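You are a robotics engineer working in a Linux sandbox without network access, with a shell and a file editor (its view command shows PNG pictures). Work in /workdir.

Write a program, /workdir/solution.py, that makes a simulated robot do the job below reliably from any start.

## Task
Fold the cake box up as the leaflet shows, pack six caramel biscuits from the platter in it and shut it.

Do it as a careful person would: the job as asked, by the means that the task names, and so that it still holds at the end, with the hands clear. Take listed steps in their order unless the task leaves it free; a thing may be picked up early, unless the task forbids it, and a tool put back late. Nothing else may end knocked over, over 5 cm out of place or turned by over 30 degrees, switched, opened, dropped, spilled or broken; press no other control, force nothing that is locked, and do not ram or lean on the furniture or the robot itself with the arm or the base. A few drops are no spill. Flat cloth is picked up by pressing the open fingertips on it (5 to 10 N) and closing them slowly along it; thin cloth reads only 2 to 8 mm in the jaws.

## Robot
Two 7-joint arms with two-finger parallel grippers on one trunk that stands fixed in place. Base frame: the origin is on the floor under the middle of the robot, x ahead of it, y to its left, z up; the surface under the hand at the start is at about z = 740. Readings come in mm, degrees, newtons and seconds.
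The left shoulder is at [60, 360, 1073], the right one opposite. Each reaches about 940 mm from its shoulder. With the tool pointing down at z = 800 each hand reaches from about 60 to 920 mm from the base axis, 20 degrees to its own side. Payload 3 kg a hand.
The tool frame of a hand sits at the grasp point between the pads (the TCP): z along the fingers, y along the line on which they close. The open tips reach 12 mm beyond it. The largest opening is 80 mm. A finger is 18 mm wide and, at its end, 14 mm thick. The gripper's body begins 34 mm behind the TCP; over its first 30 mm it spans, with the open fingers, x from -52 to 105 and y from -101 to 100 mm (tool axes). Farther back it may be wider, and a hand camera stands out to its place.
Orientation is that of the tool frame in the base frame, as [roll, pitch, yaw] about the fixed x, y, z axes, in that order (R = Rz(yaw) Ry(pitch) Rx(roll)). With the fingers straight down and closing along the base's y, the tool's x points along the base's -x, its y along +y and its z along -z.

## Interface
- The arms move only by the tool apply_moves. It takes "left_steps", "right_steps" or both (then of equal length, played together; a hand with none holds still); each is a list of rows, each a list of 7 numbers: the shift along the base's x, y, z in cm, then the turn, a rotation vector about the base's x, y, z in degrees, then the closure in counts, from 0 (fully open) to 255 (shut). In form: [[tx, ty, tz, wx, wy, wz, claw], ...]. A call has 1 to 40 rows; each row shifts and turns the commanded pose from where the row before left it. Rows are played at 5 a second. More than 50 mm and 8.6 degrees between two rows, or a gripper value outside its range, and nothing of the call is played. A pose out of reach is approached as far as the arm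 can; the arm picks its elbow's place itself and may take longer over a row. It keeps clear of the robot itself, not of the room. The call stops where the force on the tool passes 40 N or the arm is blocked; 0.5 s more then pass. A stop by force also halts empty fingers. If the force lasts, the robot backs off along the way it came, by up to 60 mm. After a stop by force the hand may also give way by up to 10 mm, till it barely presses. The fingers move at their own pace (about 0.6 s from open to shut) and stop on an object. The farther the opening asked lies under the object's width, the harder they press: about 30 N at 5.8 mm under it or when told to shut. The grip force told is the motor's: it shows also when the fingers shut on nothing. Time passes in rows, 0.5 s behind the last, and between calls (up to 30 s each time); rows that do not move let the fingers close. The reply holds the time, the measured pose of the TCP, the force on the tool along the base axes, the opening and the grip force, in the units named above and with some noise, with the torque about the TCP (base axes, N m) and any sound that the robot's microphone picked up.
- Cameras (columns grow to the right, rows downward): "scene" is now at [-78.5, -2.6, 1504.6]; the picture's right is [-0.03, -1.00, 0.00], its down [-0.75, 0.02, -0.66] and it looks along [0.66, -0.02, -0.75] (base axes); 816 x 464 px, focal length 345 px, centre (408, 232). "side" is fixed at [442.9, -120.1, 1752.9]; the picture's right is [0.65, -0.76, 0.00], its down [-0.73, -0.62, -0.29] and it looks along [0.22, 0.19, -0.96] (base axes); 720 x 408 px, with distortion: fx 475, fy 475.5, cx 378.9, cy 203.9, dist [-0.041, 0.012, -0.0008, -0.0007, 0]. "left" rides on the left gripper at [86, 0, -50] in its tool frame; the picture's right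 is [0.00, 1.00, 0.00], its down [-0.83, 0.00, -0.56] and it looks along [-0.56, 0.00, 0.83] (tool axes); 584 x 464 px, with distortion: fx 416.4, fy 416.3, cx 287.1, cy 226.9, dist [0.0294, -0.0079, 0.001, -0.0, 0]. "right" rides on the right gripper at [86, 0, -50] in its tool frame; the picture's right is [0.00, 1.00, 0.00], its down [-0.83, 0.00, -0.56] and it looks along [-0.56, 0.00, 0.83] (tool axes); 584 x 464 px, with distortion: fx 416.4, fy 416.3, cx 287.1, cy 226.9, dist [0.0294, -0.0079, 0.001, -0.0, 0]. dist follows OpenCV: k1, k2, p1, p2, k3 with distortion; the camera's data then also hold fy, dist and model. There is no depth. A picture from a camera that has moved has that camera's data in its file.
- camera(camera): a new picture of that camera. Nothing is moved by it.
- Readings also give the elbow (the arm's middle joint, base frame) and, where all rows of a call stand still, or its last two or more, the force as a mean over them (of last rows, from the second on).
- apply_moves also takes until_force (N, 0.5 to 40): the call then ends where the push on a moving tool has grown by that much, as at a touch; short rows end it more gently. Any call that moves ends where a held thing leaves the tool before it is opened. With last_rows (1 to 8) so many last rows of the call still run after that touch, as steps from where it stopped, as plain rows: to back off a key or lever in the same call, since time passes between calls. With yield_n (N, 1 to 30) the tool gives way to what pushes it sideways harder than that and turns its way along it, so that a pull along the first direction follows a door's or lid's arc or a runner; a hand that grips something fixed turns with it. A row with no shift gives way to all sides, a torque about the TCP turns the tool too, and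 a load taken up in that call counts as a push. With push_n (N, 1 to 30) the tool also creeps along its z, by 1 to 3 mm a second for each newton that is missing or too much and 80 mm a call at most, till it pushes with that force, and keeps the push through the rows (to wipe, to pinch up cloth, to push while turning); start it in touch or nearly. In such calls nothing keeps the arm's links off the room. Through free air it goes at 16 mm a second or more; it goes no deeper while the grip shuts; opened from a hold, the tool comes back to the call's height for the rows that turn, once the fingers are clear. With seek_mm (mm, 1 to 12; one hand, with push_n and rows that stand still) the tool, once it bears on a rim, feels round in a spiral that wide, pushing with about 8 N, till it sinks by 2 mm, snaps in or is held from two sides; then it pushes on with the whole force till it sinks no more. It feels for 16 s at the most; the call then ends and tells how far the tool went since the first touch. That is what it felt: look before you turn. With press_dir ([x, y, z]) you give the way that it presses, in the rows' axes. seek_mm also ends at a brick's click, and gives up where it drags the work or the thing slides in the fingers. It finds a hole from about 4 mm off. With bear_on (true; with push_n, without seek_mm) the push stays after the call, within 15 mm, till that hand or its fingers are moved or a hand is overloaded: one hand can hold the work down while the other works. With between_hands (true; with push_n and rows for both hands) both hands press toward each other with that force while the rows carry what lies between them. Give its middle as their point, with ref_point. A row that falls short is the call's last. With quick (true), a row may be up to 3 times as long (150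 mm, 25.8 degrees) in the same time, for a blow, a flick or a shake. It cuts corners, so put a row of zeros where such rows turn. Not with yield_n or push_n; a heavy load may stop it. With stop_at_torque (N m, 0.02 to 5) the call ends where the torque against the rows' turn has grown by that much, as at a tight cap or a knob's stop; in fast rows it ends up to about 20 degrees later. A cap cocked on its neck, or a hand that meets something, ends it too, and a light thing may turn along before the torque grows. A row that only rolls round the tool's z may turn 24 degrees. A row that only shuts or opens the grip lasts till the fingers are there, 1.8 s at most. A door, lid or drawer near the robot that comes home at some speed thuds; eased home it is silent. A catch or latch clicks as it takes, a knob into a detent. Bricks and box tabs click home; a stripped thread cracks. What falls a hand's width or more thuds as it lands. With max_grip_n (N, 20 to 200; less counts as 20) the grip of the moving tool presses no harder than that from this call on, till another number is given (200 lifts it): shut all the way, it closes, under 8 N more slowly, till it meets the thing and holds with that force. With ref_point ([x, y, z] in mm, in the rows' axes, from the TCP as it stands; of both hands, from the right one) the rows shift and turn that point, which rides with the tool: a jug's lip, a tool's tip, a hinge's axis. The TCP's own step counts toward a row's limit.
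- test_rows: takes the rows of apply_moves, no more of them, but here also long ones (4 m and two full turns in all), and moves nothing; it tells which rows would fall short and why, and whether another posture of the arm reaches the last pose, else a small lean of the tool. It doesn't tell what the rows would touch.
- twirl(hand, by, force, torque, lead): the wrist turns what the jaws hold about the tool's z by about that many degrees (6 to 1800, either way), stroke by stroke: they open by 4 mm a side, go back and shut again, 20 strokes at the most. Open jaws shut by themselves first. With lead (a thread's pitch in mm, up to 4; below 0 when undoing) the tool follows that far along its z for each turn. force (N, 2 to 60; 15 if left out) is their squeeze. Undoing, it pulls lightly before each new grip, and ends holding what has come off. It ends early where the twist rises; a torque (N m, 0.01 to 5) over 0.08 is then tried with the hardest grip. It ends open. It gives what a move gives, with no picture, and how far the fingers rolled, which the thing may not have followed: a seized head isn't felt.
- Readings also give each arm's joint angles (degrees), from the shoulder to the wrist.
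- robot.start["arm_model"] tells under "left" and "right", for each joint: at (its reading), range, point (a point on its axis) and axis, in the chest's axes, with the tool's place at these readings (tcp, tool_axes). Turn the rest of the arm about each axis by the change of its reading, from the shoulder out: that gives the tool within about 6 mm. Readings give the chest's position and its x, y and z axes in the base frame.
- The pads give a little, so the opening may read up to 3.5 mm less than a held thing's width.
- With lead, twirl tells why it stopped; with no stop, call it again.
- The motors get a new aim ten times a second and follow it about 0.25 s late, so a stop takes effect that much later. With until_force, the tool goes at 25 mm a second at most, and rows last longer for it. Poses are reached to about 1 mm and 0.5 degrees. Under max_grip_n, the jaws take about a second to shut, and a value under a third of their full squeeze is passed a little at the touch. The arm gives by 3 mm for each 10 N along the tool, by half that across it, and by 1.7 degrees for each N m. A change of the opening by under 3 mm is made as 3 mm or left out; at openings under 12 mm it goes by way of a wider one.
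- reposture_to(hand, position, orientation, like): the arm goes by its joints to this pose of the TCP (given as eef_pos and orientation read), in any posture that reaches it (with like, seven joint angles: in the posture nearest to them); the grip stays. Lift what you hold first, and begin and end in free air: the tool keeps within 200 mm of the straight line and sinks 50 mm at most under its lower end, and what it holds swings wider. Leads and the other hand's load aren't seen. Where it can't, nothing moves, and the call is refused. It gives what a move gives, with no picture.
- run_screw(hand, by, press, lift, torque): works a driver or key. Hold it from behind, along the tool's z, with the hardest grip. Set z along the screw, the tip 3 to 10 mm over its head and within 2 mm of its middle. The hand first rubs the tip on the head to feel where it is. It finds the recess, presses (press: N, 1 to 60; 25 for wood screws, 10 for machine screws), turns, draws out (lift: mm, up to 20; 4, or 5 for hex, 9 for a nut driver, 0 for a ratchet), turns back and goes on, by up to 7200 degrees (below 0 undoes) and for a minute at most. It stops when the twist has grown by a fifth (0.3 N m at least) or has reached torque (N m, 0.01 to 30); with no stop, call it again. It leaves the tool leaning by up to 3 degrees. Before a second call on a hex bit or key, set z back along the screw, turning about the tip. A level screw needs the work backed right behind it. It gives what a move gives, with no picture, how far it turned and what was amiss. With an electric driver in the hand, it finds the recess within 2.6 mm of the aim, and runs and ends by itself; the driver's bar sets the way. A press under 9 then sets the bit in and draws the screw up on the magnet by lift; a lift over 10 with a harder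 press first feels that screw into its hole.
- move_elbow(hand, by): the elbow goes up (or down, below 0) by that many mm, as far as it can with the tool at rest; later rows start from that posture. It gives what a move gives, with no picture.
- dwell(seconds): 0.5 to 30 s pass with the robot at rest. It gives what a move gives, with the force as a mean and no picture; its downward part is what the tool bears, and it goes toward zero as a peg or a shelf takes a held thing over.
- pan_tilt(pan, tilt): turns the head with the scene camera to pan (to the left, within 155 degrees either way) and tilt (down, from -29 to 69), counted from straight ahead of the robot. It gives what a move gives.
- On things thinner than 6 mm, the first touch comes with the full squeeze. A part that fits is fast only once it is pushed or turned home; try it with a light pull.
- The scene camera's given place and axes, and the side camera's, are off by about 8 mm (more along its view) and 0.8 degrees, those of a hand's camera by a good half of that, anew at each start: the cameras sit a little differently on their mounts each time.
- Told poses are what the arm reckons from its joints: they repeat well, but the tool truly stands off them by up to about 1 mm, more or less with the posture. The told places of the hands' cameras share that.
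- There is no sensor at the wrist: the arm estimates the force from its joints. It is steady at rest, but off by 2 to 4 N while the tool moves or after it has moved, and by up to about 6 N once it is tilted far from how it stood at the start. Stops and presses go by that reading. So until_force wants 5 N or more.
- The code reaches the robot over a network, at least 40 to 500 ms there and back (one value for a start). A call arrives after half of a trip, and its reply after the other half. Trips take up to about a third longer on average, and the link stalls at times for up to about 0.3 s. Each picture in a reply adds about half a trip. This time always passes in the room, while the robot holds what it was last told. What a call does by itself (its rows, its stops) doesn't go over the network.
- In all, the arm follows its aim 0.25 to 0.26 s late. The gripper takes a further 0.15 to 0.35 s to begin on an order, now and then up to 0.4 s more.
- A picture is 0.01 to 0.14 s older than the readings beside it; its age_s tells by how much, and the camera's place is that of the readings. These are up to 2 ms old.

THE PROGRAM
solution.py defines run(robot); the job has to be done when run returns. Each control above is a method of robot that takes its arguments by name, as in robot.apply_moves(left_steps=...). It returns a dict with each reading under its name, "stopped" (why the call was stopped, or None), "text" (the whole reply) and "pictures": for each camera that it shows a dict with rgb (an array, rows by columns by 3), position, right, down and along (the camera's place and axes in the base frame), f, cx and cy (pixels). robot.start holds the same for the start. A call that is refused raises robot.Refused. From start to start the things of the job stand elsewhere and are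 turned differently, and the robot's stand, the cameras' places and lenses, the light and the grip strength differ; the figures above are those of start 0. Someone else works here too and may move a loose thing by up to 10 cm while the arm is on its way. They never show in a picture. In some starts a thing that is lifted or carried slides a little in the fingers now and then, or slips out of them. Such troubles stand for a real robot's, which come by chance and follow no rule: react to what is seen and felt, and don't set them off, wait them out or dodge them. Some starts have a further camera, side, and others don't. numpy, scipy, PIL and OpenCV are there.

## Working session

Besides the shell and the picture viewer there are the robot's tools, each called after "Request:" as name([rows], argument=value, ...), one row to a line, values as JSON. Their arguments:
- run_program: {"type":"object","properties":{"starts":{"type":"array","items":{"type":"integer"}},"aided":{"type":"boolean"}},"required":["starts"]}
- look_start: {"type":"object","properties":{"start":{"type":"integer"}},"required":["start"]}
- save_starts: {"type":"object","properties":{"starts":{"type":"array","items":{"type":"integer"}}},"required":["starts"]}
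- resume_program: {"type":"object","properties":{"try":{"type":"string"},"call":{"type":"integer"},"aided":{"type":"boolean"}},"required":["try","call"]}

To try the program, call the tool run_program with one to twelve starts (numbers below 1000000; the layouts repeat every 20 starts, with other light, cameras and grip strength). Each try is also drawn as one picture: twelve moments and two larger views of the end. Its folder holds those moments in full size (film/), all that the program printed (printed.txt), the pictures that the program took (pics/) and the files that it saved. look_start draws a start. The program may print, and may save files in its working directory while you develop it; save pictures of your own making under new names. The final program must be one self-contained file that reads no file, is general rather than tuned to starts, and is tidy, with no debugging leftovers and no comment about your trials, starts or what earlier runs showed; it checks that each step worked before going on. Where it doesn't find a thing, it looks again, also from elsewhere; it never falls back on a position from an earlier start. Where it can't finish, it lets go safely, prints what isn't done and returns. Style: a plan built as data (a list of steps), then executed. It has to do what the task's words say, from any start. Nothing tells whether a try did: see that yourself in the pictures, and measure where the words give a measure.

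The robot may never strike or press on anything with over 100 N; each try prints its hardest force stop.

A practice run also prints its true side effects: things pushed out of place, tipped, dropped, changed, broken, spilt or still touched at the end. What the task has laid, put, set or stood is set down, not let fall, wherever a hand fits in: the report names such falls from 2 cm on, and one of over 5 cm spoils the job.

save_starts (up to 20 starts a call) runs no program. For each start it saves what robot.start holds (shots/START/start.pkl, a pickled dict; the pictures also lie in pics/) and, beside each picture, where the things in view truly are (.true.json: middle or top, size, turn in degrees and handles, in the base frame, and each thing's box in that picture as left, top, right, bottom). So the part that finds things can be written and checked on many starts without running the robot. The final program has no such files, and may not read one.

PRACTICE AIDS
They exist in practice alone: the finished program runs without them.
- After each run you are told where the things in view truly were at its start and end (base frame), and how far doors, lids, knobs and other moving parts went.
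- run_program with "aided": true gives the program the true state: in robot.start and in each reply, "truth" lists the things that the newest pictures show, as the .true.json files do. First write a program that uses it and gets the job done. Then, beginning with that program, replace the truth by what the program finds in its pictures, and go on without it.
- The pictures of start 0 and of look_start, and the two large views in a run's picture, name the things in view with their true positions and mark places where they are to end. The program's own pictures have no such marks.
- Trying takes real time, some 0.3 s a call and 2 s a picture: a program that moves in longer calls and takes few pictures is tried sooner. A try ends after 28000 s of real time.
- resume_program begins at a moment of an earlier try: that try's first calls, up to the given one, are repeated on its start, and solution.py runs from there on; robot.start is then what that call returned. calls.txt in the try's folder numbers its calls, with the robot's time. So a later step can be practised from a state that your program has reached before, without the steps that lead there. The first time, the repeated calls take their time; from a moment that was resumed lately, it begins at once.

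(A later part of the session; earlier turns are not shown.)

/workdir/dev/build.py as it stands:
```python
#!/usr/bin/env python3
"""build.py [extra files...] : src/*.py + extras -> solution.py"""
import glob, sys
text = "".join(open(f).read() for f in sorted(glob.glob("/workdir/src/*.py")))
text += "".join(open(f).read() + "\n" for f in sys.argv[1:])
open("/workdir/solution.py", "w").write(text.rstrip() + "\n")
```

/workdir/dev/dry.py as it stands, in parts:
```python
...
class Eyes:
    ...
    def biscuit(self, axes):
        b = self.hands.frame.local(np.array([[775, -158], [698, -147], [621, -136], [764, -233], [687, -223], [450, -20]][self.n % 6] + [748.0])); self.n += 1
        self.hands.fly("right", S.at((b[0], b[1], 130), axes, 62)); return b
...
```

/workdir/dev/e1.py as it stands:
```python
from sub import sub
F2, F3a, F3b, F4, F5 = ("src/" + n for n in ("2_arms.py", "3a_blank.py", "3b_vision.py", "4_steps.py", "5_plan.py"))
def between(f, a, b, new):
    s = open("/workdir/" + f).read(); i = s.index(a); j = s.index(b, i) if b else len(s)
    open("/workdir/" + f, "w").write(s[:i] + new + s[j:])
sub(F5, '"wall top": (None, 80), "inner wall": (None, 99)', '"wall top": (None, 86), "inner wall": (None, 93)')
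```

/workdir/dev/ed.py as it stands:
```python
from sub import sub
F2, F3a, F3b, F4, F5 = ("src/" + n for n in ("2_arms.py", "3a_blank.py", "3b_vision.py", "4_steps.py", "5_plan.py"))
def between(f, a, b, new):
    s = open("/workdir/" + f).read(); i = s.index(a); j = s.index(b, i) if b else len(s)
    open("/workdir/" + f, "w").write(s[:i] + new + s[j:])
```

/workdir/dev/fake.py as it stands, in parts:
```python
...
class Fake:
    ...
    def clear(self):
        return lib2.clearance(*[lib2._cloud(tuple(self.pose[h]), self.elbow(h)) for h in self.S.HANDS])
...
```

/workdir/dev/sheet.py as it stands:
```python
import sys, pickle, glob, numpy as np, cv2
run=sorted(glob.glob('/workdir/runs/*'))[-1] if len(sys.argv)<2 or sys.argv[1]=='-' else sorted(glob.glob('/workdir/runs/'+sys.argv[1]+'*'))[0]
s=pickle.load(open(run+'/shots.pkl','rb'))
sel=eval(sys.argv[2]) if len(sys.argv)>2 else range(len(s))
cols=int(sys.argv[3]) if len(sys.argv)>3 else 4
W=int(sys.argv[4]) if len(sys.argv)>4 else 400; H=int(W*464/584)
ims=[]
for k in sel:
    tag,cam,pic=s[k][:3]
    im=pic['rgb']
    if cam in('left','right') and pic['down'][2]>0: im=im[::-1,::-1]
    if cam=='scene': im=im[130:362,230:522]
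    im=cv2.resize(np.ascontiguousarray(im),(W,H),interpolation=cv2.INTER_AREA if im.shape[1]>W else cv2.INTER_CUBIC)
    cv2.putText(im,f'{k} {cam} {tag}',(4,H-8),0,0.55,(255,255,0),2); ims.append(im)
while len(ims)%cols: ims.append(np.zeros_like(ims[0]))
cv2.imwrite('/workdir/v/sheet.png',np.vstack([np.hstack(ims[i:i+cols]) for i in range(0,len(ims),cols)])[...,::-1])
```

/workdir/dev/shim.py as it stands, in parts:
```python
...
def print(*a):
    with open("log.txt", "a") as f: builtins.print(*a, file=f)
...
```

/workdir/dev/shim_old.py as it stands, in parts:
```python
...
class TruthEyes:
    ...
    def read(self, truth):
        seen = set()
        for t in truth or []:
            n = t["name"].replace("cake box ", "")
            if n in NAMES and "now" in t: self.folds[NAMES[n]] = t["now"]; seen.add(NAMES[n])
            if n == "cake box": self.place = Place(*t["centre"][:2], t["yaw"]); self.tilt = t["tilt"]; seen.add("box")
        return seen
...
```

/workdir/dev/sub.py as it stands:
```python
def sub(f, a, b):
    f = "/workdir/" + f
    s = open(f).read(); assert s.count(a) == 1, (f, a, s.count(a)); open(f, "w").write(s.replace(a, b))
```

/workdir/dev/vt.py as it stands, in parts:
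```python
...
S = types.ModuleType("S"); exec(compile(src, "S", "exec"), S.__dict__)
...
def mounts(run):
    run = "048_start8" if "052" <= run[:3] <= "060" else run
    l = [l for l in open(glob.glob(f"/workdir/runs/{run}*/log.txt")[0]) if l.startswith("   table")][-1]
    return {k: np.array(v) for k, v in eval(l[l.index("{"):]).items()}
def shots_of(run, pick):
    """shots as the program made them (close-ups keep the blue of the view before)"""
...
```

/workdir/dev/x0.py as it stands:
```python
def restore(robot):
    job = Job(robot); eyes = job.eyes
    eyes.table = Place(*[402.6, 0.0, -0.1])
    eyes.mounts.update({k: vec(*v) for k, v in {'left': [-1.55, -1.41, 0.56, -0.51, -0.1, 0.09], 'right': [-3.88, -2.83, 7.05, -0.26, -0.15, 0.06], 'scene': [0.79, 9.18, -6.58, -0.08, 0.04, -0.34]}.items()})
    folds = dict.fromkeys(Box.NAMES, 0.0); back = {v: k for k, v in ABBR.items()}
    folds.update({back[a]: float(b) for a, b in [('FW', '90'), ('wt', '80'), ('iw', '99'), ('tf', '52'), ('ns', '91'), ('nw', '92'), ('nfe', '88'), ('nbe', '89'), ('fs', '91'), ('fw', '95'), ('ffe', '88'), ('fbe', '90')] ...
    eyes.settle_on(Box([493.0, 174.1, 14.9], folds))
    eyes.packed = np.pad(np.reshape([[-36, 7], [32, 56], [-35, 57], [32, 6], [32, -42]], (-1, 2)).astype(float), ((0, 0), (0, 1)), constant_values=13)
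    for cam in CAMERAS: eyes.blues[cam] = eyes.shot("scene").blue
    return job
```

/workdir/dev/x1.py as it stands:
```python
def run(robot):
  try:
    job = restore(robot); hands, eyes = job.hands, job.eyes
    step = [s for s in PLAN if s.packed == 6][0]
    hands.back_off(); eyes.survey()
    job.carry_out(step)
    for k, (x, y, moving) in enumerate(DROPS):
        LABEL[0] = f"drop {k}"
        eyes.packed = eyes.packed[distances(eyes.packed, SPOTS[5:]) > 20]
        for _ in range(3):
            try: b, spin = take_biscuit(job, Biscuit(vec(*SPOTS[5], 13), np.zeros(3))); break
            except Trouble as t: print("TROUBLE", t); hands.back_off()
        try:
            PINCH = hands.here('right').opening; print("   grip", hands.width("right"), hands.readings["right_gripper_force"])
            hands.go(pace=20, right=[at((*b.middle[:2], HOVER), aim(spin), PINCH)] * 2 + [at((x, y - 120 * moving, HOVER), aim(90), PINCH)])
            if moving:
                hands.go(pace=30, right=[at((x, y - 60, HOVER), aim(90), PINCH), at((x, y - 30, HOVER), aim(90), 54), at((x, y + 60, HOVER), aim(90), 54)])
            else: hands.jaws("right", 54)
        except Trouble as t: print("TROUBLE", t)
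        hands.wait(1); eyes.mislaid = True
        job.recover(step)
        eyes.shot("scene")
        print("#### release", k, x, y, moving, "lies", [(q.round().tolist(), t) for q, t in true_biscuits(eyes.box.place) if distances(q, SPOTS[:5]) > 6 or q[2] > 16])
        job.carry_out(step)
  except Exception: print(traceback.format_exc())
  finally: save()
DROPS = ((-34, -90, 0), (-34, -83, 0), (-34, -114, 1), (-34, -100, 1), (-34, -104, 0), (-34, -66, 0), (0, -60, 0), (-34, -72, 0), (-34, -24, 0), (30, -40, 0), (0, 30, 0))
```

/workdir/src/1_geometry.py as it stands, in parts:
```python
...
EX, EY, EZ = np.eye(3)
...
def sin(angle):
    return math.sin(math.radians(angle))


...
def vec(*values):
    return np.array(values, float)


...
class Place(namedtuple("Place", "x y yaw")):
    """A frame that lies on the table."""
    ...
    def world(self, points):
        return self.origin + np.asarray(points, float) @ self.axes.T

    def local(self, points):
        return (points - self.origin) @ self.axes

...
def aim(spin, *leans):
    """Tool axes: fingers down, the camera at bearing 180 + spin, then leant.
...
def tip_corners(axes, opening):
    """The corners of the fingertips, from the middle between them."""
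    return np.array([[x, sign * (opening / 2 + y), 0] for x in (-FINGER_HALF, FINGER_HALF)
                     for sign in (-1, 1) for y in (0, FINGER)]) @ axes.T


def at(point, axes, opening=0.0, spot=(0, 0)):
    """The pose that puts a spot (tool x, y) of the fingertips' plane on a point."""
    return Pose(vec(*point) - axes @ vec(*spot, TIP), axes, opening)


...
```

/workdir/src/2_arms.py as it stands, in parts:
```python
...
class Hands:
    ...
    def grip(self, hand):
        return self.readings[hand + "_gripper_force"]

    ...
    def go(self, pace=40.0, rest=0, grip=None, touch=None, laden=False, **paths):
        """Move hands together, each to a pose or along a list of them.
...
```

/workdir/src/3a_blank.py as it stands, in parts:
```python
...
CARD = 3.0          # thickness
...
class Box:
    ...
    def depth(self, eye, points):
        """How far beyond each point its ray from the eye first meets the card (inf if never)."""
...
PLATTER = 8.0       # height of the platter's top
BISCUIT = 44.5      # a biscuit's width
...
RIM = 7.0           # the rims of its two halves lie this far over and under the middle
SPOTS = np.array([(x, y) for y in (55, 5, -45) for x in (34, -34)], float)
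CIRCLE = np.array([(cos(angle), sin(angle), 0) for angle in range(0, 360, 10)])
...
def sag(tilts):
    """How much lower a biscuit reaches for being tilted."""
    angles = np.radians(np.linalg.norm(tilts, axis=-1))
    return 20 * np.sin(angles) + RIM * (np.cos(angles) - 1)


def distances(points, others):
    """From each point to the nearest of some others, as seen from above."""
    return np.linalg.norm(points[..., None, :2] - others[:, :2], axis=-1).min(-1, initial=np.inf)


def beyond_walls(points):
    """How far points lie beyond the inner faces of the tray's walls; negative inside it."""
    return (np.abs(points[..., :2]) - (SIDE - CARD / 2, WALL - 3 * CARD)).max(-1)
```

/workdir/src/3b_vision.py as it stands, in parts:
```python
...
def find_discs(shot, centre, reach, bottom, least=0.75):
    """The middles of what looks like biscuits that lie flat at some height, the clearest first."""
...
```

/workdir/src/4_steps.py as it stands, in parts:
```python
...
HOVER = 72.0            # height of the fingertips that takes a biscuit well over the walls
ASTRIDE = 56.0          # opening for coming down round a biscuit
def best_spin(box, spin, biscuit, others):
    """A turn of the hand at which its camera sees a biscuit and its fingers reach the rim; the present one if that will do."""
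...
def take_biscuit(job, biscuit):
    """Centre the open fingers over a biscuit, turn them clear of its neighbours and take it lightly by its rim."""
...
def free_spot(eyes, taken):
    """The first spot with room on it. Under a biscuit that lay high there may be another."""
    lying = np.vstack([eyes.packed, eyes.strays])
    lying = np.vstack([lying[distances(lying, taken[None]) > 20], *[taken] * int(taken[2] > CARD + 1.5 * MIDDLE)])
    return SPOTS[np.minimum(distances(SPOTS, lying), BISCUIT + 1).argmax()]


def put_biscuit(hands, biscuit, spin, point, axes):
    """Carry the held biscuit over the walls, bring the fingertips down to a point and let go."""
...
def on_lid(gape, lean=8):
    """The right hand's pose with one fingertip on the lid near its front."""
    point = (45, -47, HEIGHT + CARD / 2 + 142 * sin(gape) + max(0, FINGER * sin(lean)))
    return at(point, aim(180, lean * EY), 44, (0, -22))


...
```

```bash
cd /workdir; dev/P 070 170 | grep -v "^==" | sed -E 's/; the commanded pose.*//' | head -120
```

```text
 survey [1140] #3 [493. 174.3 14.9] packed 5 
 next [ 15. -280.1 18. ] 0.3s
 below #6 spin 0 [ 16.3 -281.2 16.3] [ 1. -3.] 0 err[ 1.3 0.4 -1.7] true tilt 0 0.4s
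 survey [1176] #7 [493.1 174.1 14.9] packed 6 
 below #9 spin 67 [-35.8 -44.5 12. ] [2. 3.] 2 err[-0.1 -0.1 -1. ] true tilt 0 1.0s
 [1190] apply R[-36. -44. 7.] F[1. 0. 1.] w56.2 ['stopped in row 24 (right hand): the force on the tool changed by as much as was asked
 grip 44.6 9.9
 survey [1219] #10 [492.1 173.1 14.5] packed 5 
#### release 0 -34 -90 0 lies [([-33.0, -137.0, 24.0], 79)]
 next [ -42.1 -134.8 18. ] 8.4s
 below #14 spin 68 [ -33.6 -138. 23.8] [-82. 1.] 0 err[-1. -0.7 -0.2] true tilt 79 0.5s
 below #15 spin 68 [ -33.2 -138. 23.8] [-82. 1.] 0 err[-0.6 -0.8 -0.2] true tilt 79 0.5s
 [1255] apply R[ 16. -281. 29.] F[ 1. -1. -0.] w44.3 ['stopped in row 11 (right hand): the force on the tool changed by as much as was asked
 survey [1263] #16 [492.3 173.2 14.6] packed 5 
pack biscuit 6: the pictures do not show it done
 next [ 15.7 -263.1 18. ] 0.3s
 below #19 spin -0 [ 16.2 -263.6 16.8] [ 0. -3.] 0 err[ 1.5 0.7 -1.2] true tilt 0 0.4s
 survey [1298] #20 [492.3 173.2 14.6] packed 6 
 below #22 spin 68 [-34.3 -44.9 12. ] [3. 0.] 2 err[-0.5 0.2 -1. ] true tilt 0 1.1s
 grip 43.9 8.7
 survey [1341] #23 [492.2 173.2 14.5] packed 6 
#### release 1 -34 -83 0 lies [([-35.0, -46.0, 13.0], 0)]
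 survey [1341] #26 [492.2 173.1 14.5] packed 6 
 below #28 spin 68 [-35.4 -44.7 12.4] [5. 2.] 2 err[-0.5 1.1 -0.6] true tilt 0 1.0s
 [1356] apply R[-35. -45. 7.] F[-0. -1. 0.] w55.8 ['stopped in row 24 (right hand): the force on the tool changed by as much as was asked
 grip 43.6 7.5
 [1364] apply R[-35. -45. 72.] F[ 1. 0. -2.] w41.8 ['stopped in row 5 (right hand): the held thing left the tool
 survey [1388] #29 [492.2 173.2 14.6] packed 6 
#### release 2 -34 -114 1 lies [([-30.0, -47.0, 13.0], 0)]
 survey [1388] #32 [492.2 173.2 14.6] packed 6 
 below #34 spin 68 [-30. -45.4 10.8] [-0. -1.] 2 err[-0. 1.8 -2.2] true tilt 0 0.9s
 grip 43.6 8.2
 survey [1434] #35 [492.1 173.1 14.5] packed 5 
#### release 3 -34 -100 1 lies [([-34.0, -139.0, 10.0], 0)]
 next [ -39.6 -137. 18. ] 9.2s
 below #39 spin 68 [ -35. -139.9 11.4] [2. 0.] 0 err[-1. -0.9 1.4] true tilt 0 0.4s
 below #40 spin 68 [ -34.3 -139.4 11.4] [ 2. -1.] 0 err[-0.3 -0.4 1.4] true tilt 0 0.4s
 [1472] apply R[-34. -45. 9.] F[ 1. -1. -1.] w43.9 ['stopped in row 11 (right hand): the force on the tool changed by as much as was asked
 survey [1479] #41 [492.2 173.2 14.5] packed 6 
 below #43 spin 68 [-34.6 -43.8 11.8] [3. 1.] 2 err[ 0.1 1.2 -1.2] true tilt 0 1.0s
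 grip 44.3 9.8
 survey [1522] #44 [492. 173.6 14.5] packed 5 
#### release 4 -34 -104 0 lies [([-34.0, -148.0, 10.0], 0)]
 next [ -40.5 -146.6 18. ] 8.7s
 below #48 spin 45 [ -35.6 -147.6 11.3] [2. 0.] 0 err[-1.4 0.1 1.3] true tilt 0 0.6s
 below #49 spin 45 [ -35.2 -148.1 11.3] [ 1. -1.] 0 err[-1. -0.4 1.3] true tilt 0 0.4s
 survey [1566] #50 [492.3 173.2 14.5] packed 6 
 below #52 spin 68 [-35.6 -43.6 11.8] [3. 1.] 2 err[-0.2 0. -1.2] true tilt 0 1.1s
 [1580] apply R[-36. -44. 7.] F[ 0. -1. -1.] w55.4 ['stopped in row 24 (right hand): the force on the tool changed by as much as was asked
 grip 43.9 9.4
 survey [1609] #53 [492.3 173.3 14.5] packed 5 
#### release 5 -34 -66 0 lies [([-34.0, -64.0, 23.0], 37)]
 next [-37.2 -67. 29.6] 9.0s
 below #56 spin -90 [-35.2 -63.6 23.5] [-37. 11.] 0 err[-0.8 0.1 0.5] true tilt 37 0.7s
 [1642] apply R[-34. -62. 83.] F[-0. -0. -2.] w44.3 ['right hand out of reach, approached as far as the arm can: row 8 (row 8: joint 7 at its end (1 is at the shoul']
pack biscuit 6: the right hand fell short by 42 mm
 [1649] apply R[-35. -62. 18.] F[-0. 0. -0.] w44.3 ['stopped in row 30 (right hand): the force on the tool changed by as much as was asked
while backing off: a move was stopped: stopped in row 30 (right hand): the force on the tool changed by as much as was asked
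 survey [1671] #57 [492.1 173.2 14.5] packed 5 
 next [-37. -67.2 29.7] 8.8s
 below #59 spin -90 [-35.7 -62.8 22.8] [-33. 13.] 0 err[-1.5 0.9 0.8] true tilt 32 0.9s
 below #60 spin -90 [-35.6 -63.5 22.2] [-37. 11.] 1 err[-1.4 0.2 0.2] true tilt 32 0.9s
 [1705] apply R[-36. -64. 84.] F[ 1. -1. -2.] w42.1 ['stopped in row 5 (right hand): the held thing left the tool
pack biscuit 6: a move was stopped: stopped in row 5 (right hand): the held thing left the tool
 survey [1724] #61 [492.1 173.4 14.5] packed 5 strays [[-39. -59.]]
 next [-37.4 -63.1 12.6] 8.9s
 below #63 spin -90 [-37.6 -64. 11.3] [-2. -1.] 1 err[ 1.4 -1.3 -1.7] true tilt 0 1.0s
 [1758] apply R[-37. -62. 73.] F[0. 0. 0.] w44.3 ['right hand out of reach, approached as far as the arm can: row 8 (row 8: joint 7 at its end (1 is at the shoul']
pack biscuit 6: the right hand fell short by 42 mm
 survey [1786] #64 [490.4 171.7 13.4] packed 5 strays [[-36. -58.]]
 next [-31.6 -42.5 25.3] 9.4s
 below #66 spin 45 [28.2 -0.8 18.4] [-8. -6.] 2 err[-4.5 -5.7 5.4] true tilt 0 1.3s
pack biscuit 6: the biscuit is not where it was seen
 survey [1824] #68 [490.5 171.4 13.5] packed 5 strays [[-36. -57.]]
 next [-35.7 -56.8 13. ] 0.0s
 below #70 spin -90 [-34.4 -62. 11.5] [-1. -1.] 1 err[ 0.3 -1.1 -1.5] true tilt 0 0.8s
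 below #71 spin -90 [-34.1 -62.1 11.4] [-1. -2.] 1 err[ 0.5 -1.1 -1.6] true tilt 0 1.0s
 [1851] apply R[-34. -61. 73.] F[-0. 1. -2.] w44.3 ['right hand out of reach, approached as far as the arm can: row 8 (row 8: joint 7 at its end (1 is at the shoul']
pack biscuit 6: the right hand fell short by 41 mm
 survey [1879] #72 [490.6 171.3 13.4] packed 5 strays [[-36. -57.]]
 next [-35. -63. 11.4] 8.7s
 below #74 spin -90 [-33.5 -60.4 11.9] [-1. -1.] 1 err[ 0.9 -0.4 -1.1] true tilt 0 0.9s
 [1912] apply R[-33. -59. 73.] F[-0. 0. -1.] w44.3 ['right hand out of reach, approached as far as the arm can: row 8 (row 8: joint 7 at its end (1 is at the shoul']
pack biscuit 6: the right hand fell short by 41 mm
Traceback (most recent call last):
 File "solution.py", line 1550, in run
 job.carry_out(step)
 ~~~~~~~~~~~~~^^^^^^
 File "solution.py", line 1494, in carry_out
 LABEL[0] = step.label; print("==", step.label, f"(real {time.time() - T0:.0f} s)"); _carry_out(self, step)
 ~~~~~~~~~~^^^^^^^^^^^^
 File "solution.py", line 1425, in carry_out
 raise Trouble(f"{TRIES} tries to {step.label} failed")
<run_path>.Trouble: 6 tries to pack biscuit 6 failed
```

```bash
cd /workdir/dev && cp ed.py e1.py && cat >> e1.py <<'EOF'
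between(F4, "ASTRIDE = 56.0", "def take_biscuit(", '''ASTRIDE = 56.0          # opening for coming down round a biscuit
SPINS = np.arange(-45, 158, 22.5)   # turns of the hand that its wrist joins up


def best_view(box, biscuit):
    """The least turn of the hand at which its camera sees a biscuit past the walls."""
    def merit(spin):
        eye = box.place.world(vec(*biscuit.middle[:2], HOVER + 62) + 86 * aim(spin)[:, 0])
        return (box.depth(eye, box.place.world(biscuit.middle + RIM * EZ + 20 * CIRCLE)) > 0).mean() - abs(spin) / 1000

    return max(SPINS, key=merit)


def best_grip(biscuit, others, view):
    """A turn of the hand at which its fingers have room and meet a biscuit's rim level; the nearest to `view`."""
    def merit(spin):
        corners = biscuit.middle + tip_corners(aim(spin), ASTRIDE)
        from_walls = np.sign(beyond_walls(biscuit.middle)) * (beyond_walls(corners) - 4) - 10
        room = min(8, *from_walls, *(distances(corners, others) - BISCUIT / 2))
        uneven = BISCUIT / 2 * sin(abs(biscuit.tilt @ aim(spin)[:, 0]))
        return room - 2 * max(0, uneven - 4) - abs(spin - view) / 100

    return max(SPINS, key=merit)


''')
sub(F4, '''    hands, box = job.hands, job.eyes.box
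    view = best_spin(box, 0, biscuit, job.eyes.packed)
''', '''    hands, view = job.hands, best_view(job.eyes.box, biscuit)
''')
sub(F4, "spin = best_spin(box, view, biscuit, others)", "spin = best_grip(biscuit, others, view)")
between(F4, "    if np.linalg.norm(biscuit.tilt) < 60:", "def on_lid(", '''    if np.linalg.norm(biscuit.tilt) < 60:
        spot = vec(*free_spot(eyes, biscuit.middle), CARD + 5 + sag(biscuit.tilt))
        put_biscuit(hands, biscuit, spin, spot, aim(90))
        eyes.filled = np.vstack([eyes.filled, spot])
    else:
        lean = -15 if 0 < biscuit.tilt @ aim(spin)[:, 1] < 76 else 45
        put_biscuit(hands, biscuit, spin, vec(*job.vacant, PLATTER + 15), aim(90, lean * EY))
    eyes.mislaid = False


''')
sub(F3b, '''        self.packed = self.strays = np.zeros((0, 3))
        self.mislaid = False
''', '''        self.filled = np.zeros((0, 3))      # the spots on which biscuits have been set down
        self.packed = np.zeros((0, 3))      # the biscuits seen on those
        self.strays = np.zeros((0, 3))      # other biscuits seen in the tray
        self.mislaid = False                # one has been taken, but not set down
''')
sub(F3b, "on_spot = distances(found, SPOTS) < 7", "on_spot = distances(found, self.filled) < 7")
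sub(F3b, "other.middle, axis=1) > 9).all()]", "other.middle, axis=1) > 15).all()]")
EOF
python3 e1.py; cd ..
sed -i 's/^    for cam in CAMERAS: eyes.blues/    eyes.filled = eyes.packed.copy()\n&/' dev/state.py dev/x0.py
python3 - <<'EOF'
s = open("/workdir/dev/x1.py").read()
s = s.replace("        eyes.packed = eyes.packed[distances(eyes.packed, SPOTS[5:]) > 20]\n", "        eyes.packed = eyes.packed[distances(eyes.packed, SPOTS[5:]) > 20]; eyes.filled = eyes.filled[distances(eyes.filled, SPOTS[5:]) > 20]\n")
s = s.replace("hands.go(pace=20, right=[at((*b", "hands.go(pace=20, laden=True, right=[at((*b")
s = s[:s.index("DROPS = (")] + "DROPS = ((-34, -66, 0), (0, -60, 0), (-34, -72, 0), (-34, -24, 0), (30, -40, 0), (0, 30, 0), (-34, -45, 0), (-70, -60, 0), (0, -88, 0))\n"
open("/workdir/dev/x1.py", "w").write(s)
EOF
python3 dev/build.py dev/shim.py dev/x0.py dev/x1.py
```

```text
(no output)
```

Request:
resume_program(try="048_start8", call=594, aided=true)

```text
start 8: the program ran to its end; ended at 1224 s after 47 calls; force stops 0; side effects: none; picture: runs/071_start8/film.png
truly, at the start (base frame, mm): cake box middle [544.0, 237.0, 741.0], turned -3.0 degrees; caramel biscuit middle [475.0, -65.0, 758.0], turned -110.0 degrees; cake box inside top [544.0, 239.0, 743.0], turned -3.0 degrees; caramel biscuit middle [619.0, -161.0, 758.0], turned 10.0 degrees; caramel biscuit middle [580.0, -94.0, 758.0], turned -70.0 degrees; caramel biscuit middle [541.0, -26.0, 758.0], turned -150.0 degrees; caramel biscuit middle [514.0, -132.0, 758.0], turned -30.0 degrees; caramel biscuit middle [553.0, -200.0, 758.0], turned 50.0 degrees; red t-shirt middle [776.0, -307.0, 772.0], its own corners (two of the hem, then the upper outer ends) [[758.0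, -316.0, 761.0], [779.0, -322.0, 741.0], [795.0, -247.0, 741.0], [800.0, -412.0, 747.0]], the middle of its top edge [838.0, -311.0, 741.0], 19% lying open; cake box right side middle [658.0, 232.0, 741.0], turned to 0.0 degrees (shut 90.0, open 0.0); platter middle [547.0, -113.0, 744.0], turned -150.0 degrees; cake box right front ear middle [652.0, 111.0, 741.0], turned to -0.0 degrees (shut 90.0, open 0.0); cake box right back ear middle [663.0, 350.0, 741.0], turned to 0.0 degrees (shut 90.0, open 0.0); cake box leaflet middle [898.0, 194.0, 873.0], turned -93.0 degrees; cake box front wall middle [538.0, 118.0, 741.0], turned to -0.0 degrees (shut 90.0, open 0.0); cake box back wall middle [549.0, 356.0, 741.0], turned to -0.0 degrees (shut 90.0, open 0.0)
truly, at the end (base frame, mm): cake box middle [493.0, 173.0, 741.0], turned 15.0 degrees; caramel biscuit middle [509.0, 236.0, 753.0], turned 60.0 degrees; cake box inside top [493.0, 175.0, 743.0], turned 15.0 degrees; caramel biscuit middle [446.0, 219.0, 753.0], turned -20.0 degrees; caramel biscuit middle [523.0, 187.0, 753.0], turned 140.0 degrees; caramel biscuit middle [458.0, 171.0, 753.0], turned -59.0 degrees; caramel biscuit middle [536.0, 140.0, 753.0], turned 101.0 degrees; caramel biscuit middle [471.0, 121.0, 753.0], turned 20.0 degrees; cake box wall top middle [517.0, 85.0, 791.0], turned to 76.3 degrees (shut 90.0, open 0.0); cake box inner wall middle [516.0, 88.0, 768.0], turned to 102.7 degrees (shut 90.0, open 0.0); cake box left front ear middle [459.0, 69.0, 766.0], turned to 89.6 degrees (shut 90.0, open 0.0); cake box front wall middle [518.0, 82.0, 766.0], turned to 89.6 degrees (shut 90.0, open 0.0); cake box left side middle [407.0, 150.0, 766.0], turned to 89.9 degrees (shut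 90.0, open 0.0); cake box right front ear middle [576.0, 101.0, 766.0], turned to 89.6 degrees (shut 90.0, open 0.0); cake box right side middle [580.0, 196.0, 766.0], turned to 89.9 degrees (shut 90.0, open 0.0); cake box left back ear middle [409.0, 246.0, 766.0], turned to 87.5 degrees (shut 90.0, open 0.0)
truly, parts that move: cake box right side turns from 90 (shut) to 0 (open) degrees: 0 at the start, 0 to 89.9 on the way, 89.9 at the end; cake box right front ear turns from 90 (shut) to 0 (open) degrees: -0 at the start, -0 to 89.6 on the way, 89.6 at the end; cake box right back ear turns from 90 (shut) to 0 (open) degrees: 0 at the start, 0 to 0 on the way, 0 at the end; cake box front wall turns from 90 (shut) to 0 (open) degrees: -0 at the start, -0 to 89.6 on the way, 89.6 at the end; cake box back wall turns from 90 (shut) to 0 (open) degrees: -0 at the start, -0 to -0 on the way, -0 at the end; cake box wall top turns from 90 (shut) to 0 (open) degrees: 76.2 at the start, 76.2 to 76.3 on the way, 76.3 at the end; cake box inner wall turns from 90 (shut) to 0 (open) degrees: 102.7 at the start, 102.7 to 102.7 on the way, 102.7 at the end; cake box right lid wing turns from 90 (shut) to 0 (open) degrees: 97.8 at the start, 97.8 to 97.8 on the way, 97.8 at the end
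```

```bash
cd /workdir; dev/P 071 150 | grep -v "^==" | grep -v "changed by as much" | sed -E 's/; the commanded pose.*//; s/ \[49[0-9. ]*\]//; s/ [0-9.]+s$//' | head -120
```

```text
 survey [1140] #3 packed 5 
 next [ 15. -279.8 18. ]
 below #6 spin 0 [ 16.8 -280.9 15.1] [ 1. -3.] 0 err[ 1.8 0.4 -2.9] true tilt 0
 survey [1176] #7 packed 6 
 below #9 spin 0 [-33.7 -44. 11.4] [ 1. -1.] 2 err[ 1. 0.6 -1.6] true tilt 0
 below #10 spin 0 [-33.8 -44.5 11.3] [ 1. -1.] 2 err[ 1. 0.1 -1.7] true tilt 0
 below #11 spin 0 [-33.4 -44.6 10.7] [ 0. -2.] 2 err[ 1.6 0.9 -2.3] true tilt 0
 grip 56.2 0.0
Traceback (most recent call last):
 File "solution.py", line 1553, in run
 hands.go(pace=20, laden=True, right=[at((*b.middle[:2], HOVER), aim(spin), PINCH)] * 2 + [at((x, y - 120 * moving, HOVER), aim(90), PINCH)])
 ^
UnboundLocalError: cannot access local variable 'b' where it is not associated with a value
```

```bash
cd /workdir && grep "changed by" runs/071*/log.txt | cut -c1-90; sed -i 's/"052" <= run\[:3\] <= "060"/("052" <= run[:3] <= "060" or "070" <= run[:3] <= "079")/' dev/vt.py; python3 dev/sheet.py 071 "[9]" 1 584
```

```text
   [1192] apply R[-34. -43.  18.] F[-1.  1.  0.] w56.2 ['stopped in row 23 (right hand): t
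TROUBLE a move was stopped: stopped in row 23 (right hand): the force on the tool changed 
   [1207] apply R[-33. -44.  18.] F[-0.  0. -0.] w55.8 ['stopped in row 23 (right hand): t
TROUBLE a move was stopped: stopped in row 23 (right hand): the force on the tool changed 
   [1221] apply R[-33. -43.  18.] F[-0. -0. -0.] w55.8 ['stopped in row 23 (right hand): t
TROUBLE a move was stopped: stopped in row 23 (right hand): the force on the tool changed 
```

View /workdir/v/sheet.png

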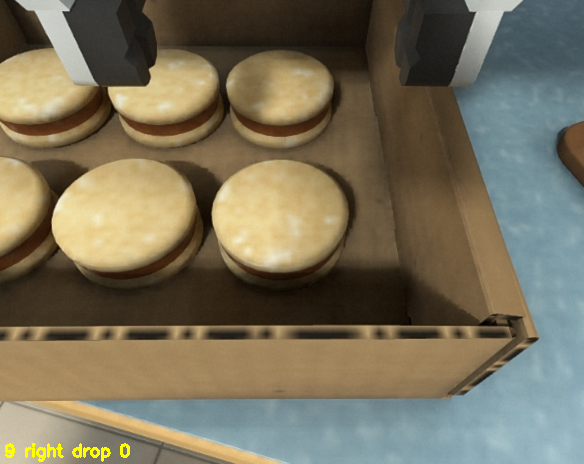

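```bash
cd /workdir && sed -n 1,45p dev/vt.py | cut -c1-170 | grep -E "^(def|import|from|exec|sys)" ; sed -n 56,66p dev/vt.py | cut -c1-170; cat > dev/t19.py <<'EOF'
from vt import *
import sys
for i, shot, rec in [(e[0], e[1], e[2]) if len(e) == 3 else e for e in shots_of("071", lambda i, rec, close: close and i in (6, 9))]:
    place = Place(493.1, 174.1, 14.9)
    for bottom in (3, 6):
        for least in (0.75, 0.6, 0.45, 0.3):
            print(i, bottom, least, place.local(find_discs(shot, place.world((-34, -45 if i == 9 else -280, 0)), 110, bottom, least))[:, :2].round().astype(int).tolist())
EOF
cd dev && python3 t19.py
```

```text
import sys, pickle, glob, time, numpy as np, cv2
sys.path.insert(0, "/workdir")
import types
def load(run): return pickle.load(open(sorted(glob.glob(f"/workdir/runs/{run}*/shots.pkl"))[0], "rb"))
def shot(rec):
def truth(recs):
def draw(s, box, k=2, found=True):
def sheet(ims, cols, name="v/fit.png"):
import re
            if close and not pick(i, rec, True): continue
            if close:
                j = max(k for k in range(i) if R[k][1] == rec[1] and R[k][4][rec[1] + "_eef_pos"][2] >= 930)
                blue = shot(R[j]).blue
            s = S.Shot(rec[2], rec[1], rec[4][rec[1] + "_width"] if rec[1] != "scene" else None, blue if close else None)
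            s.rgb, s.rec, s.i = rec[2]["rgb"], rec, i; s.mount(M[rec[1]]); out.append(s)
    return out
def biscuits(s): return [(np.array(t["centre"]), min(t["tilt"], 180 - t["tilt"])) for t in s.rec[3] if "biscuit" in t["name"] and t["centre"][2] > 0]Traceback (most recent call last):
  File "/workdir/dev/t19.py", line 3, in <module>
    for i, shot, rec in [(e[0], e[1], e[2]) if len(e) == 3 else e for e in shots_of("071", lambda i, rec, close: close and i in (6, 9))]:
                                               ~~~^^^
TypeError: object of type 'Shot' has no len()
```

```bash
cd /workdir && cat > dev/t19.py <<'EOF'
from vt import *
for s in shots_of("071", lambda i, rec, close: close and i in (6, 9)):
    place = S.Place(493.1, 174.1, 14.9)
    for bottom in (3, 6):
        for least in (0.75, 0.6, 0.45, 0.3):
            print(s.i, bottom, least, place.local(S.find_discs(s, place.world((-34, -45 if s.i == 9 else -280, 0)), 110, bottom, least))[:, :2].round().astype(int).tolist())
EOF
cd dev && python3 t19.py
```

```text
6 3 0.75 [[20, -281]]
6 3 0.6 [[20, -281]]
6 3 0.45 [[20, -281]]
6 3 0.3 [[20, -281]]
6 6 0.75 [[16, -281]]
6 6 0.6 [[16, -281]]
6 6 0.45 [[16, -281]]
6 6 0.3 [[16, -281]]
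9 3 0.75 [[-35, 6], [-36, -44], [31, -43]]
9 3 0.6 [[-35, 6], [-36, -44], [31, -43]]
9 3 0.45 [[-35, 6], [-36, -44], [31, -43]]
9 3 0.3 [[-35, 6], [-36, -44], [31, -43], [-44, -93]]
9 6 0.75 [[-37, 5], [28, -43], [-37, -43]]
9 6 0.6 [[-37, 5], [28, -43], [-37, -43]]
9 6 0.45 [[-37, 5], [28, -43], [-37, -43], [-47, -92]]
9 6 0.3 [[-37, 5], [28, -43], [-37, -43], [-47, -92]]
```

```bash
cd /workdir/dev && cp ed.py e1.py && cat >> e1.py <<'EOF'
sub(F4, "SPINS = np.arange(-45, 158, 22.5)   # turns", "SPINS = np.arange(-45, 151, 7.5)    # turns")
between(F4, "def best_grip(", "def take_biscuit(", '''def best_grip(biscuit, others, view, failed):
    """A turn of the hand at which its fingers have room and meet a biscuit's rim level; the nearest to `view`."""
    def merit(spin):
        corners = biscuit.middle + tip_corners(aim(spin), ASTRIDE)
        from_walls = np.sign(beyond_walls(biscuit.middle)) * (beyond_walls(corners) - 4) - 12
        room = min(8, *from_walls, *(distances(corners, others) - BISCUIT / 2))
        uneven = BISCUIT / 2 * sin(abs(biscuit.tilt @ aim(spin)[:, 0]))
        repeats = sum(abs(sin(spin - other)) < 0.3 for other in failed)
        return room - 2 * max(0, uneven - 4) - 6 * repeats - abs(spin - view) / 100

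    return max(SPINS, key=merit)


''')
sub(F4, '''    spin = best_grip(biscuit, others, view)
''', '''    spin = best_grip(biscuit, others, view, job.failed_grips)
    job.failed_grips.append(spin)
''')
sub(F4, '''        if hands.grip("right") > 3.5:
            return biscuit, spin''', '''        if hands.grip("right") > 3.5:
            job.failed_grips.clear()
            return biscuit, spin''')
sub(F5, '''        self.vacant = np.zeros(2)   # a place that a biscuit has been taken from
''', '''        self.vacant = np.zeros(2)   # a place that a biscuit has been taken from
        self.failed_grips = []      # turns of the hand at which the next biscuit could not be taken
''')
sub(F3b, '''        others = place.local(find_discs(shot, place.world(guess), 110, PLATTER - 2, 0.6))
''', '''        others = place.local(find_discs(shot, place.world(guess), 110, CARD if beyond_walls(guess) < 0 else PLATTER, 0.55))
        others = np.vstack([others, self.packed])
''')
EOF
python3 e1.py; cd ..
cat >> dev/shim.py <<'EOF'
_grip = best_grip
def best_grip(*a):
    s = _grip(*a); print(" survey grip", s); return s
EOF
python3 dev/build.py dev/shim.py dev/x0.py dev/x1.py
```

```text
(no output)
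```

Request:
resume_program(try="048_start8", call=594, aided=true)

```text
start 8: the program ran to its end; ended at 1642 s after 215 calls; force stops 0; side effects: caramel cake is still touched; picture: runs/072_start8/film.png
truly, at the start (base frame, mm): cake box middle [544.0, 237.0, 741.0], turned -3.0 degrees; caramel biscuit middle [475.0, -65.0, 758.0], turned -110.0 degrees; cake box inside top [544.0, 239.0, 743.0], turned -3.0 degrees; caramel biscuit middle [619.0, -161.0, 758.0], turned 10.0 degrees; caramel biscuit middle [580.0, -94.0, 758.0], turned -70.0 degrees; caramel biscuit middle [541.0, -26.0, 758.0], turned -150.0 degrees; caramel biscuit middle [514.0, -132.0, 758.0], turned -30.0 degrees; caramel biscuit middle [553.0, -200.0, 758.0], turned 50.0 degrees; red t-shirt middle [776.0, -307.0, 772.0], its own corners (two of the hem, then the upper outer ends) [[758.0, -316.0, 761.0], [779.0, -322.0, 741.0], [795.0, -247.0, 741.0], [800.0, -412.0, 747.0]], the middle of its top edge [838.0, -311.0, 741.0], 19% lying open; cake box right side middle [658.0, 232.0, 741.0], turned to 0.0 degrees (shut 90.0, open 0.0); platter middle [547.0, -113.0, 744.0], turned -150.0 degrees; cake box right front ear middle [652.0, 111.0, 741.0], turned to -0.0 degrees (shut 90.0, open 0.0); cake box right back ear middle [663.0, 350.0, 741.0], turned to 0.0 degrees (shut 90.0, open 0.0); cake box leaflet middle [898.0, 194.0, 873.0], turned -93.0 degrees; cake box front wall middle [538.0, 118.0, 741.0], turned to -0.0 degrees (shut 90.0, open 0.0); cake box back wall middle [549.0, 356.0, 741.0], turned to -0.0 degrees (shut 90.0, open 0.0)
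truly, at the end (base frame, mm): cake box middle [495.0, 169.0, 741.0], turned 14.0 degrees; caramel biscuit middle [512.0, 231.0, 753.0], turned 59.0 degrees; cake box inside top [495.0, 171.0, 743.0], turned 14.0 degrees; caramel biscuit middle [448.0, 215.0, 753.0], turned -21.0 degrees; caramel biscuit middle [525.0, 183.0, 753.0], turned 140.0 degrees; caramel biscuit middle [460.0, 167.0, 753.0], turned -60.0 degrees; caramel biscuit middle [538.0, 140.0, 753.0], turned 100.0 degrees; caramel biscuit middle [515.0, 229.0, 774.0], turned -168.0 degrees; cake box right back ear middle [533.0, 274.0, 766.0], turned to 87.5 degrees (shut 90.0, open 0.0); cake box right side middle [582.0, 191.0, 766.0], turned to 89.8 degrees (shut 90.0, open 0.0); cake box back wall middle [466.0, 285.0, 743.0], turned to 4.0 degrees (shut 90.0, open 0.0); cake box left back ear middle [412.0, 244.0, 766.0], turned to 87.5 degrees (shut 90.0, open 0.0); cake box left side middle [408.0, 147.0, 766.0], turned to 89.8 degrees (shut 90.0, open 0.0); cake box inner wall middle [517.0, 84.0, 768.0], turned to 102.4 degrees (shut 90.0, open 0.0); cake box right front ear middle [576.0, 95.0, 766.0], turned to 89.6 degrees (shut 90.0, open 0.0); cake box wall top middle [518.0, 81.0, 791.0], turned to 76.5 degrees (shut 90.0, open 0.0)
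truly, parts that move: cake box right side turns from 90 (shut) to 0 (open) degrees: 0 at the start, 0 to 89.9 on the way, 89.8 at the end; cake box right front ear turns from 90 (shut) to 0 (open) degrees: -0 at the start, -0 to 89.6 on the way, 89.6 at the end; cake box right back ear turns from 90 (shut) to 0 (open) degrees: 0 at the start, 0 to 87.6 on the way, 87.5 at the end; cake box front wall turns from 90 (shut) to 0 (open) degrees: -0 at the start, -0 to 89.6 on the way, 89.6 at the end; cake box back wall turns from 90 (shut) to 0 (open) degrees: -0 at the start, -0 to 4 on the way, 4 at the end; cake box wall top turns from 90 (shut) to 0 (open) degrees: 76.2 at the start, 76.2 to 76.5 on the way, 76.5 at the end; cake box inner wall turns from 90 (shut) to 0 (open) degrees: 102.7 at the start, 102.4 to 102.7 on the way, 102.4 at the end; cake box right lid wing turns from 90 (shut) to 0 (open) degrees: 97.8 at the start, 97.8 to 97.8 on the way, 97.8 at the end
```

```bash
cd /workdir; dev/P 072 150 | grep -v "^==" | grep -v "^ \[.*changed by as much" | sed -E 's/; the commanded pose.*//; s/ \[49[0-9. ]*\]//; s/ [0-9.]+s$//; s/survey //' | tr '\n' '|' | sed 's/|####/\n####/g' | cut -c1-1100
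```

```text
 [1140] #3 packed 5 | next [ 15. -280. 18.]| below #6 spin -0 [ 16.1 -281.1 16.9] [ 1. -3.] 5 err[ 1. 0.5 -1.1] true tilt 0| grip 0.0| [1176] #7 packed 6 | below #9 spin 0 [-31.8 -43.9 11.4] [-1. -2.] 7 err[ 0.6 0.6 -1.6] true tilt 0| grip 60.0| grip 43.9 8.2| [1222] #10 packed 5 
#### release 0 -34 -66 0 lies [([-35.0, -64.0, 23.0], 36)]| next [-36.2 -64.4 26. ]| below #13 spin 0 [-34. -63.4 22.4] [-35. 3.] 7 err[ 0.9 1. -0.6] true tilt 36| grip 90.0| [1269] #14 packed 5 strays [[-35. -55.]]|pack biscuit 6: the pictures do not show it done| next [-35.3 -54.7 13. ]| below #16 spin -0 [-33.2 -54.5 10.8] [ 0. -1.] 7 err[ 1. 1.1 -2.2] true tilt 0| grip 75.0| [1308] #17 packed 6 | below #19 spin -0 [-34.3 -45.4 11.4] [ 1. -0.] 7 err[ 0.6 0.4 -1.6] true tilt 0| grip 60.0| grip 44.3 9.2| [1354] #20 packed 4 
#### release 1 0 -60 0 lies [([-4.0, -62.0, 22.0], 31)]| next [ -5.3 -61.7 21.2]| below #23 spin -0 [ -4.4 -61.7 20.4] [ 4. -31.] 5 err[-0.1 0.1 -1.6] true tilt 31| grip 90.0|pack biscuit 6: a move was stopped: stopped in row 21 (right hand): the force on the tool changed by as much as was asked| [1397] #24 packed 4 | next [ -5.1 -62.6 20.9]| below #27 spin 0 [ -4.3 -62.3 20.5] [ -2. -32.] 5 err[ 0. -0.4 -1.5] true tilt 31| grip 90.0|pack biscuit 6: a move was stopped: stopped in row 20 (right hand): the force on the tool changed by as much as was asked| [1441] #28 packed 4 | next [ 34. -32.7 19.3]| below #31 spin -0 [ -4.7 -61.3 19.9] [ -9. -14.] 6 err[-0.4 0.7 -2.1] true tilt 31| below #32 spin -0 [ -4.4 -62.1 20.6] [ -3. -31.] 5 err[-0.1 -0.1 -1.4] true tilt 31| grip 90.0|pack biscuit 6: a move was stopped: stopped in row 20 (right hand): the force on the tool changed by as much as was asked| [1486] #33 packed 4 | next [ -6.1 -63.6 20.4]| below #36 spin 0 [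 -4.6 -61.9 21. ] [ 1. -31.] 5 err[-0.2 0.1 -1. ] true tilt 31| grip 67.5|pack biscuit 6: a move was stopped: stopped in row 6
```

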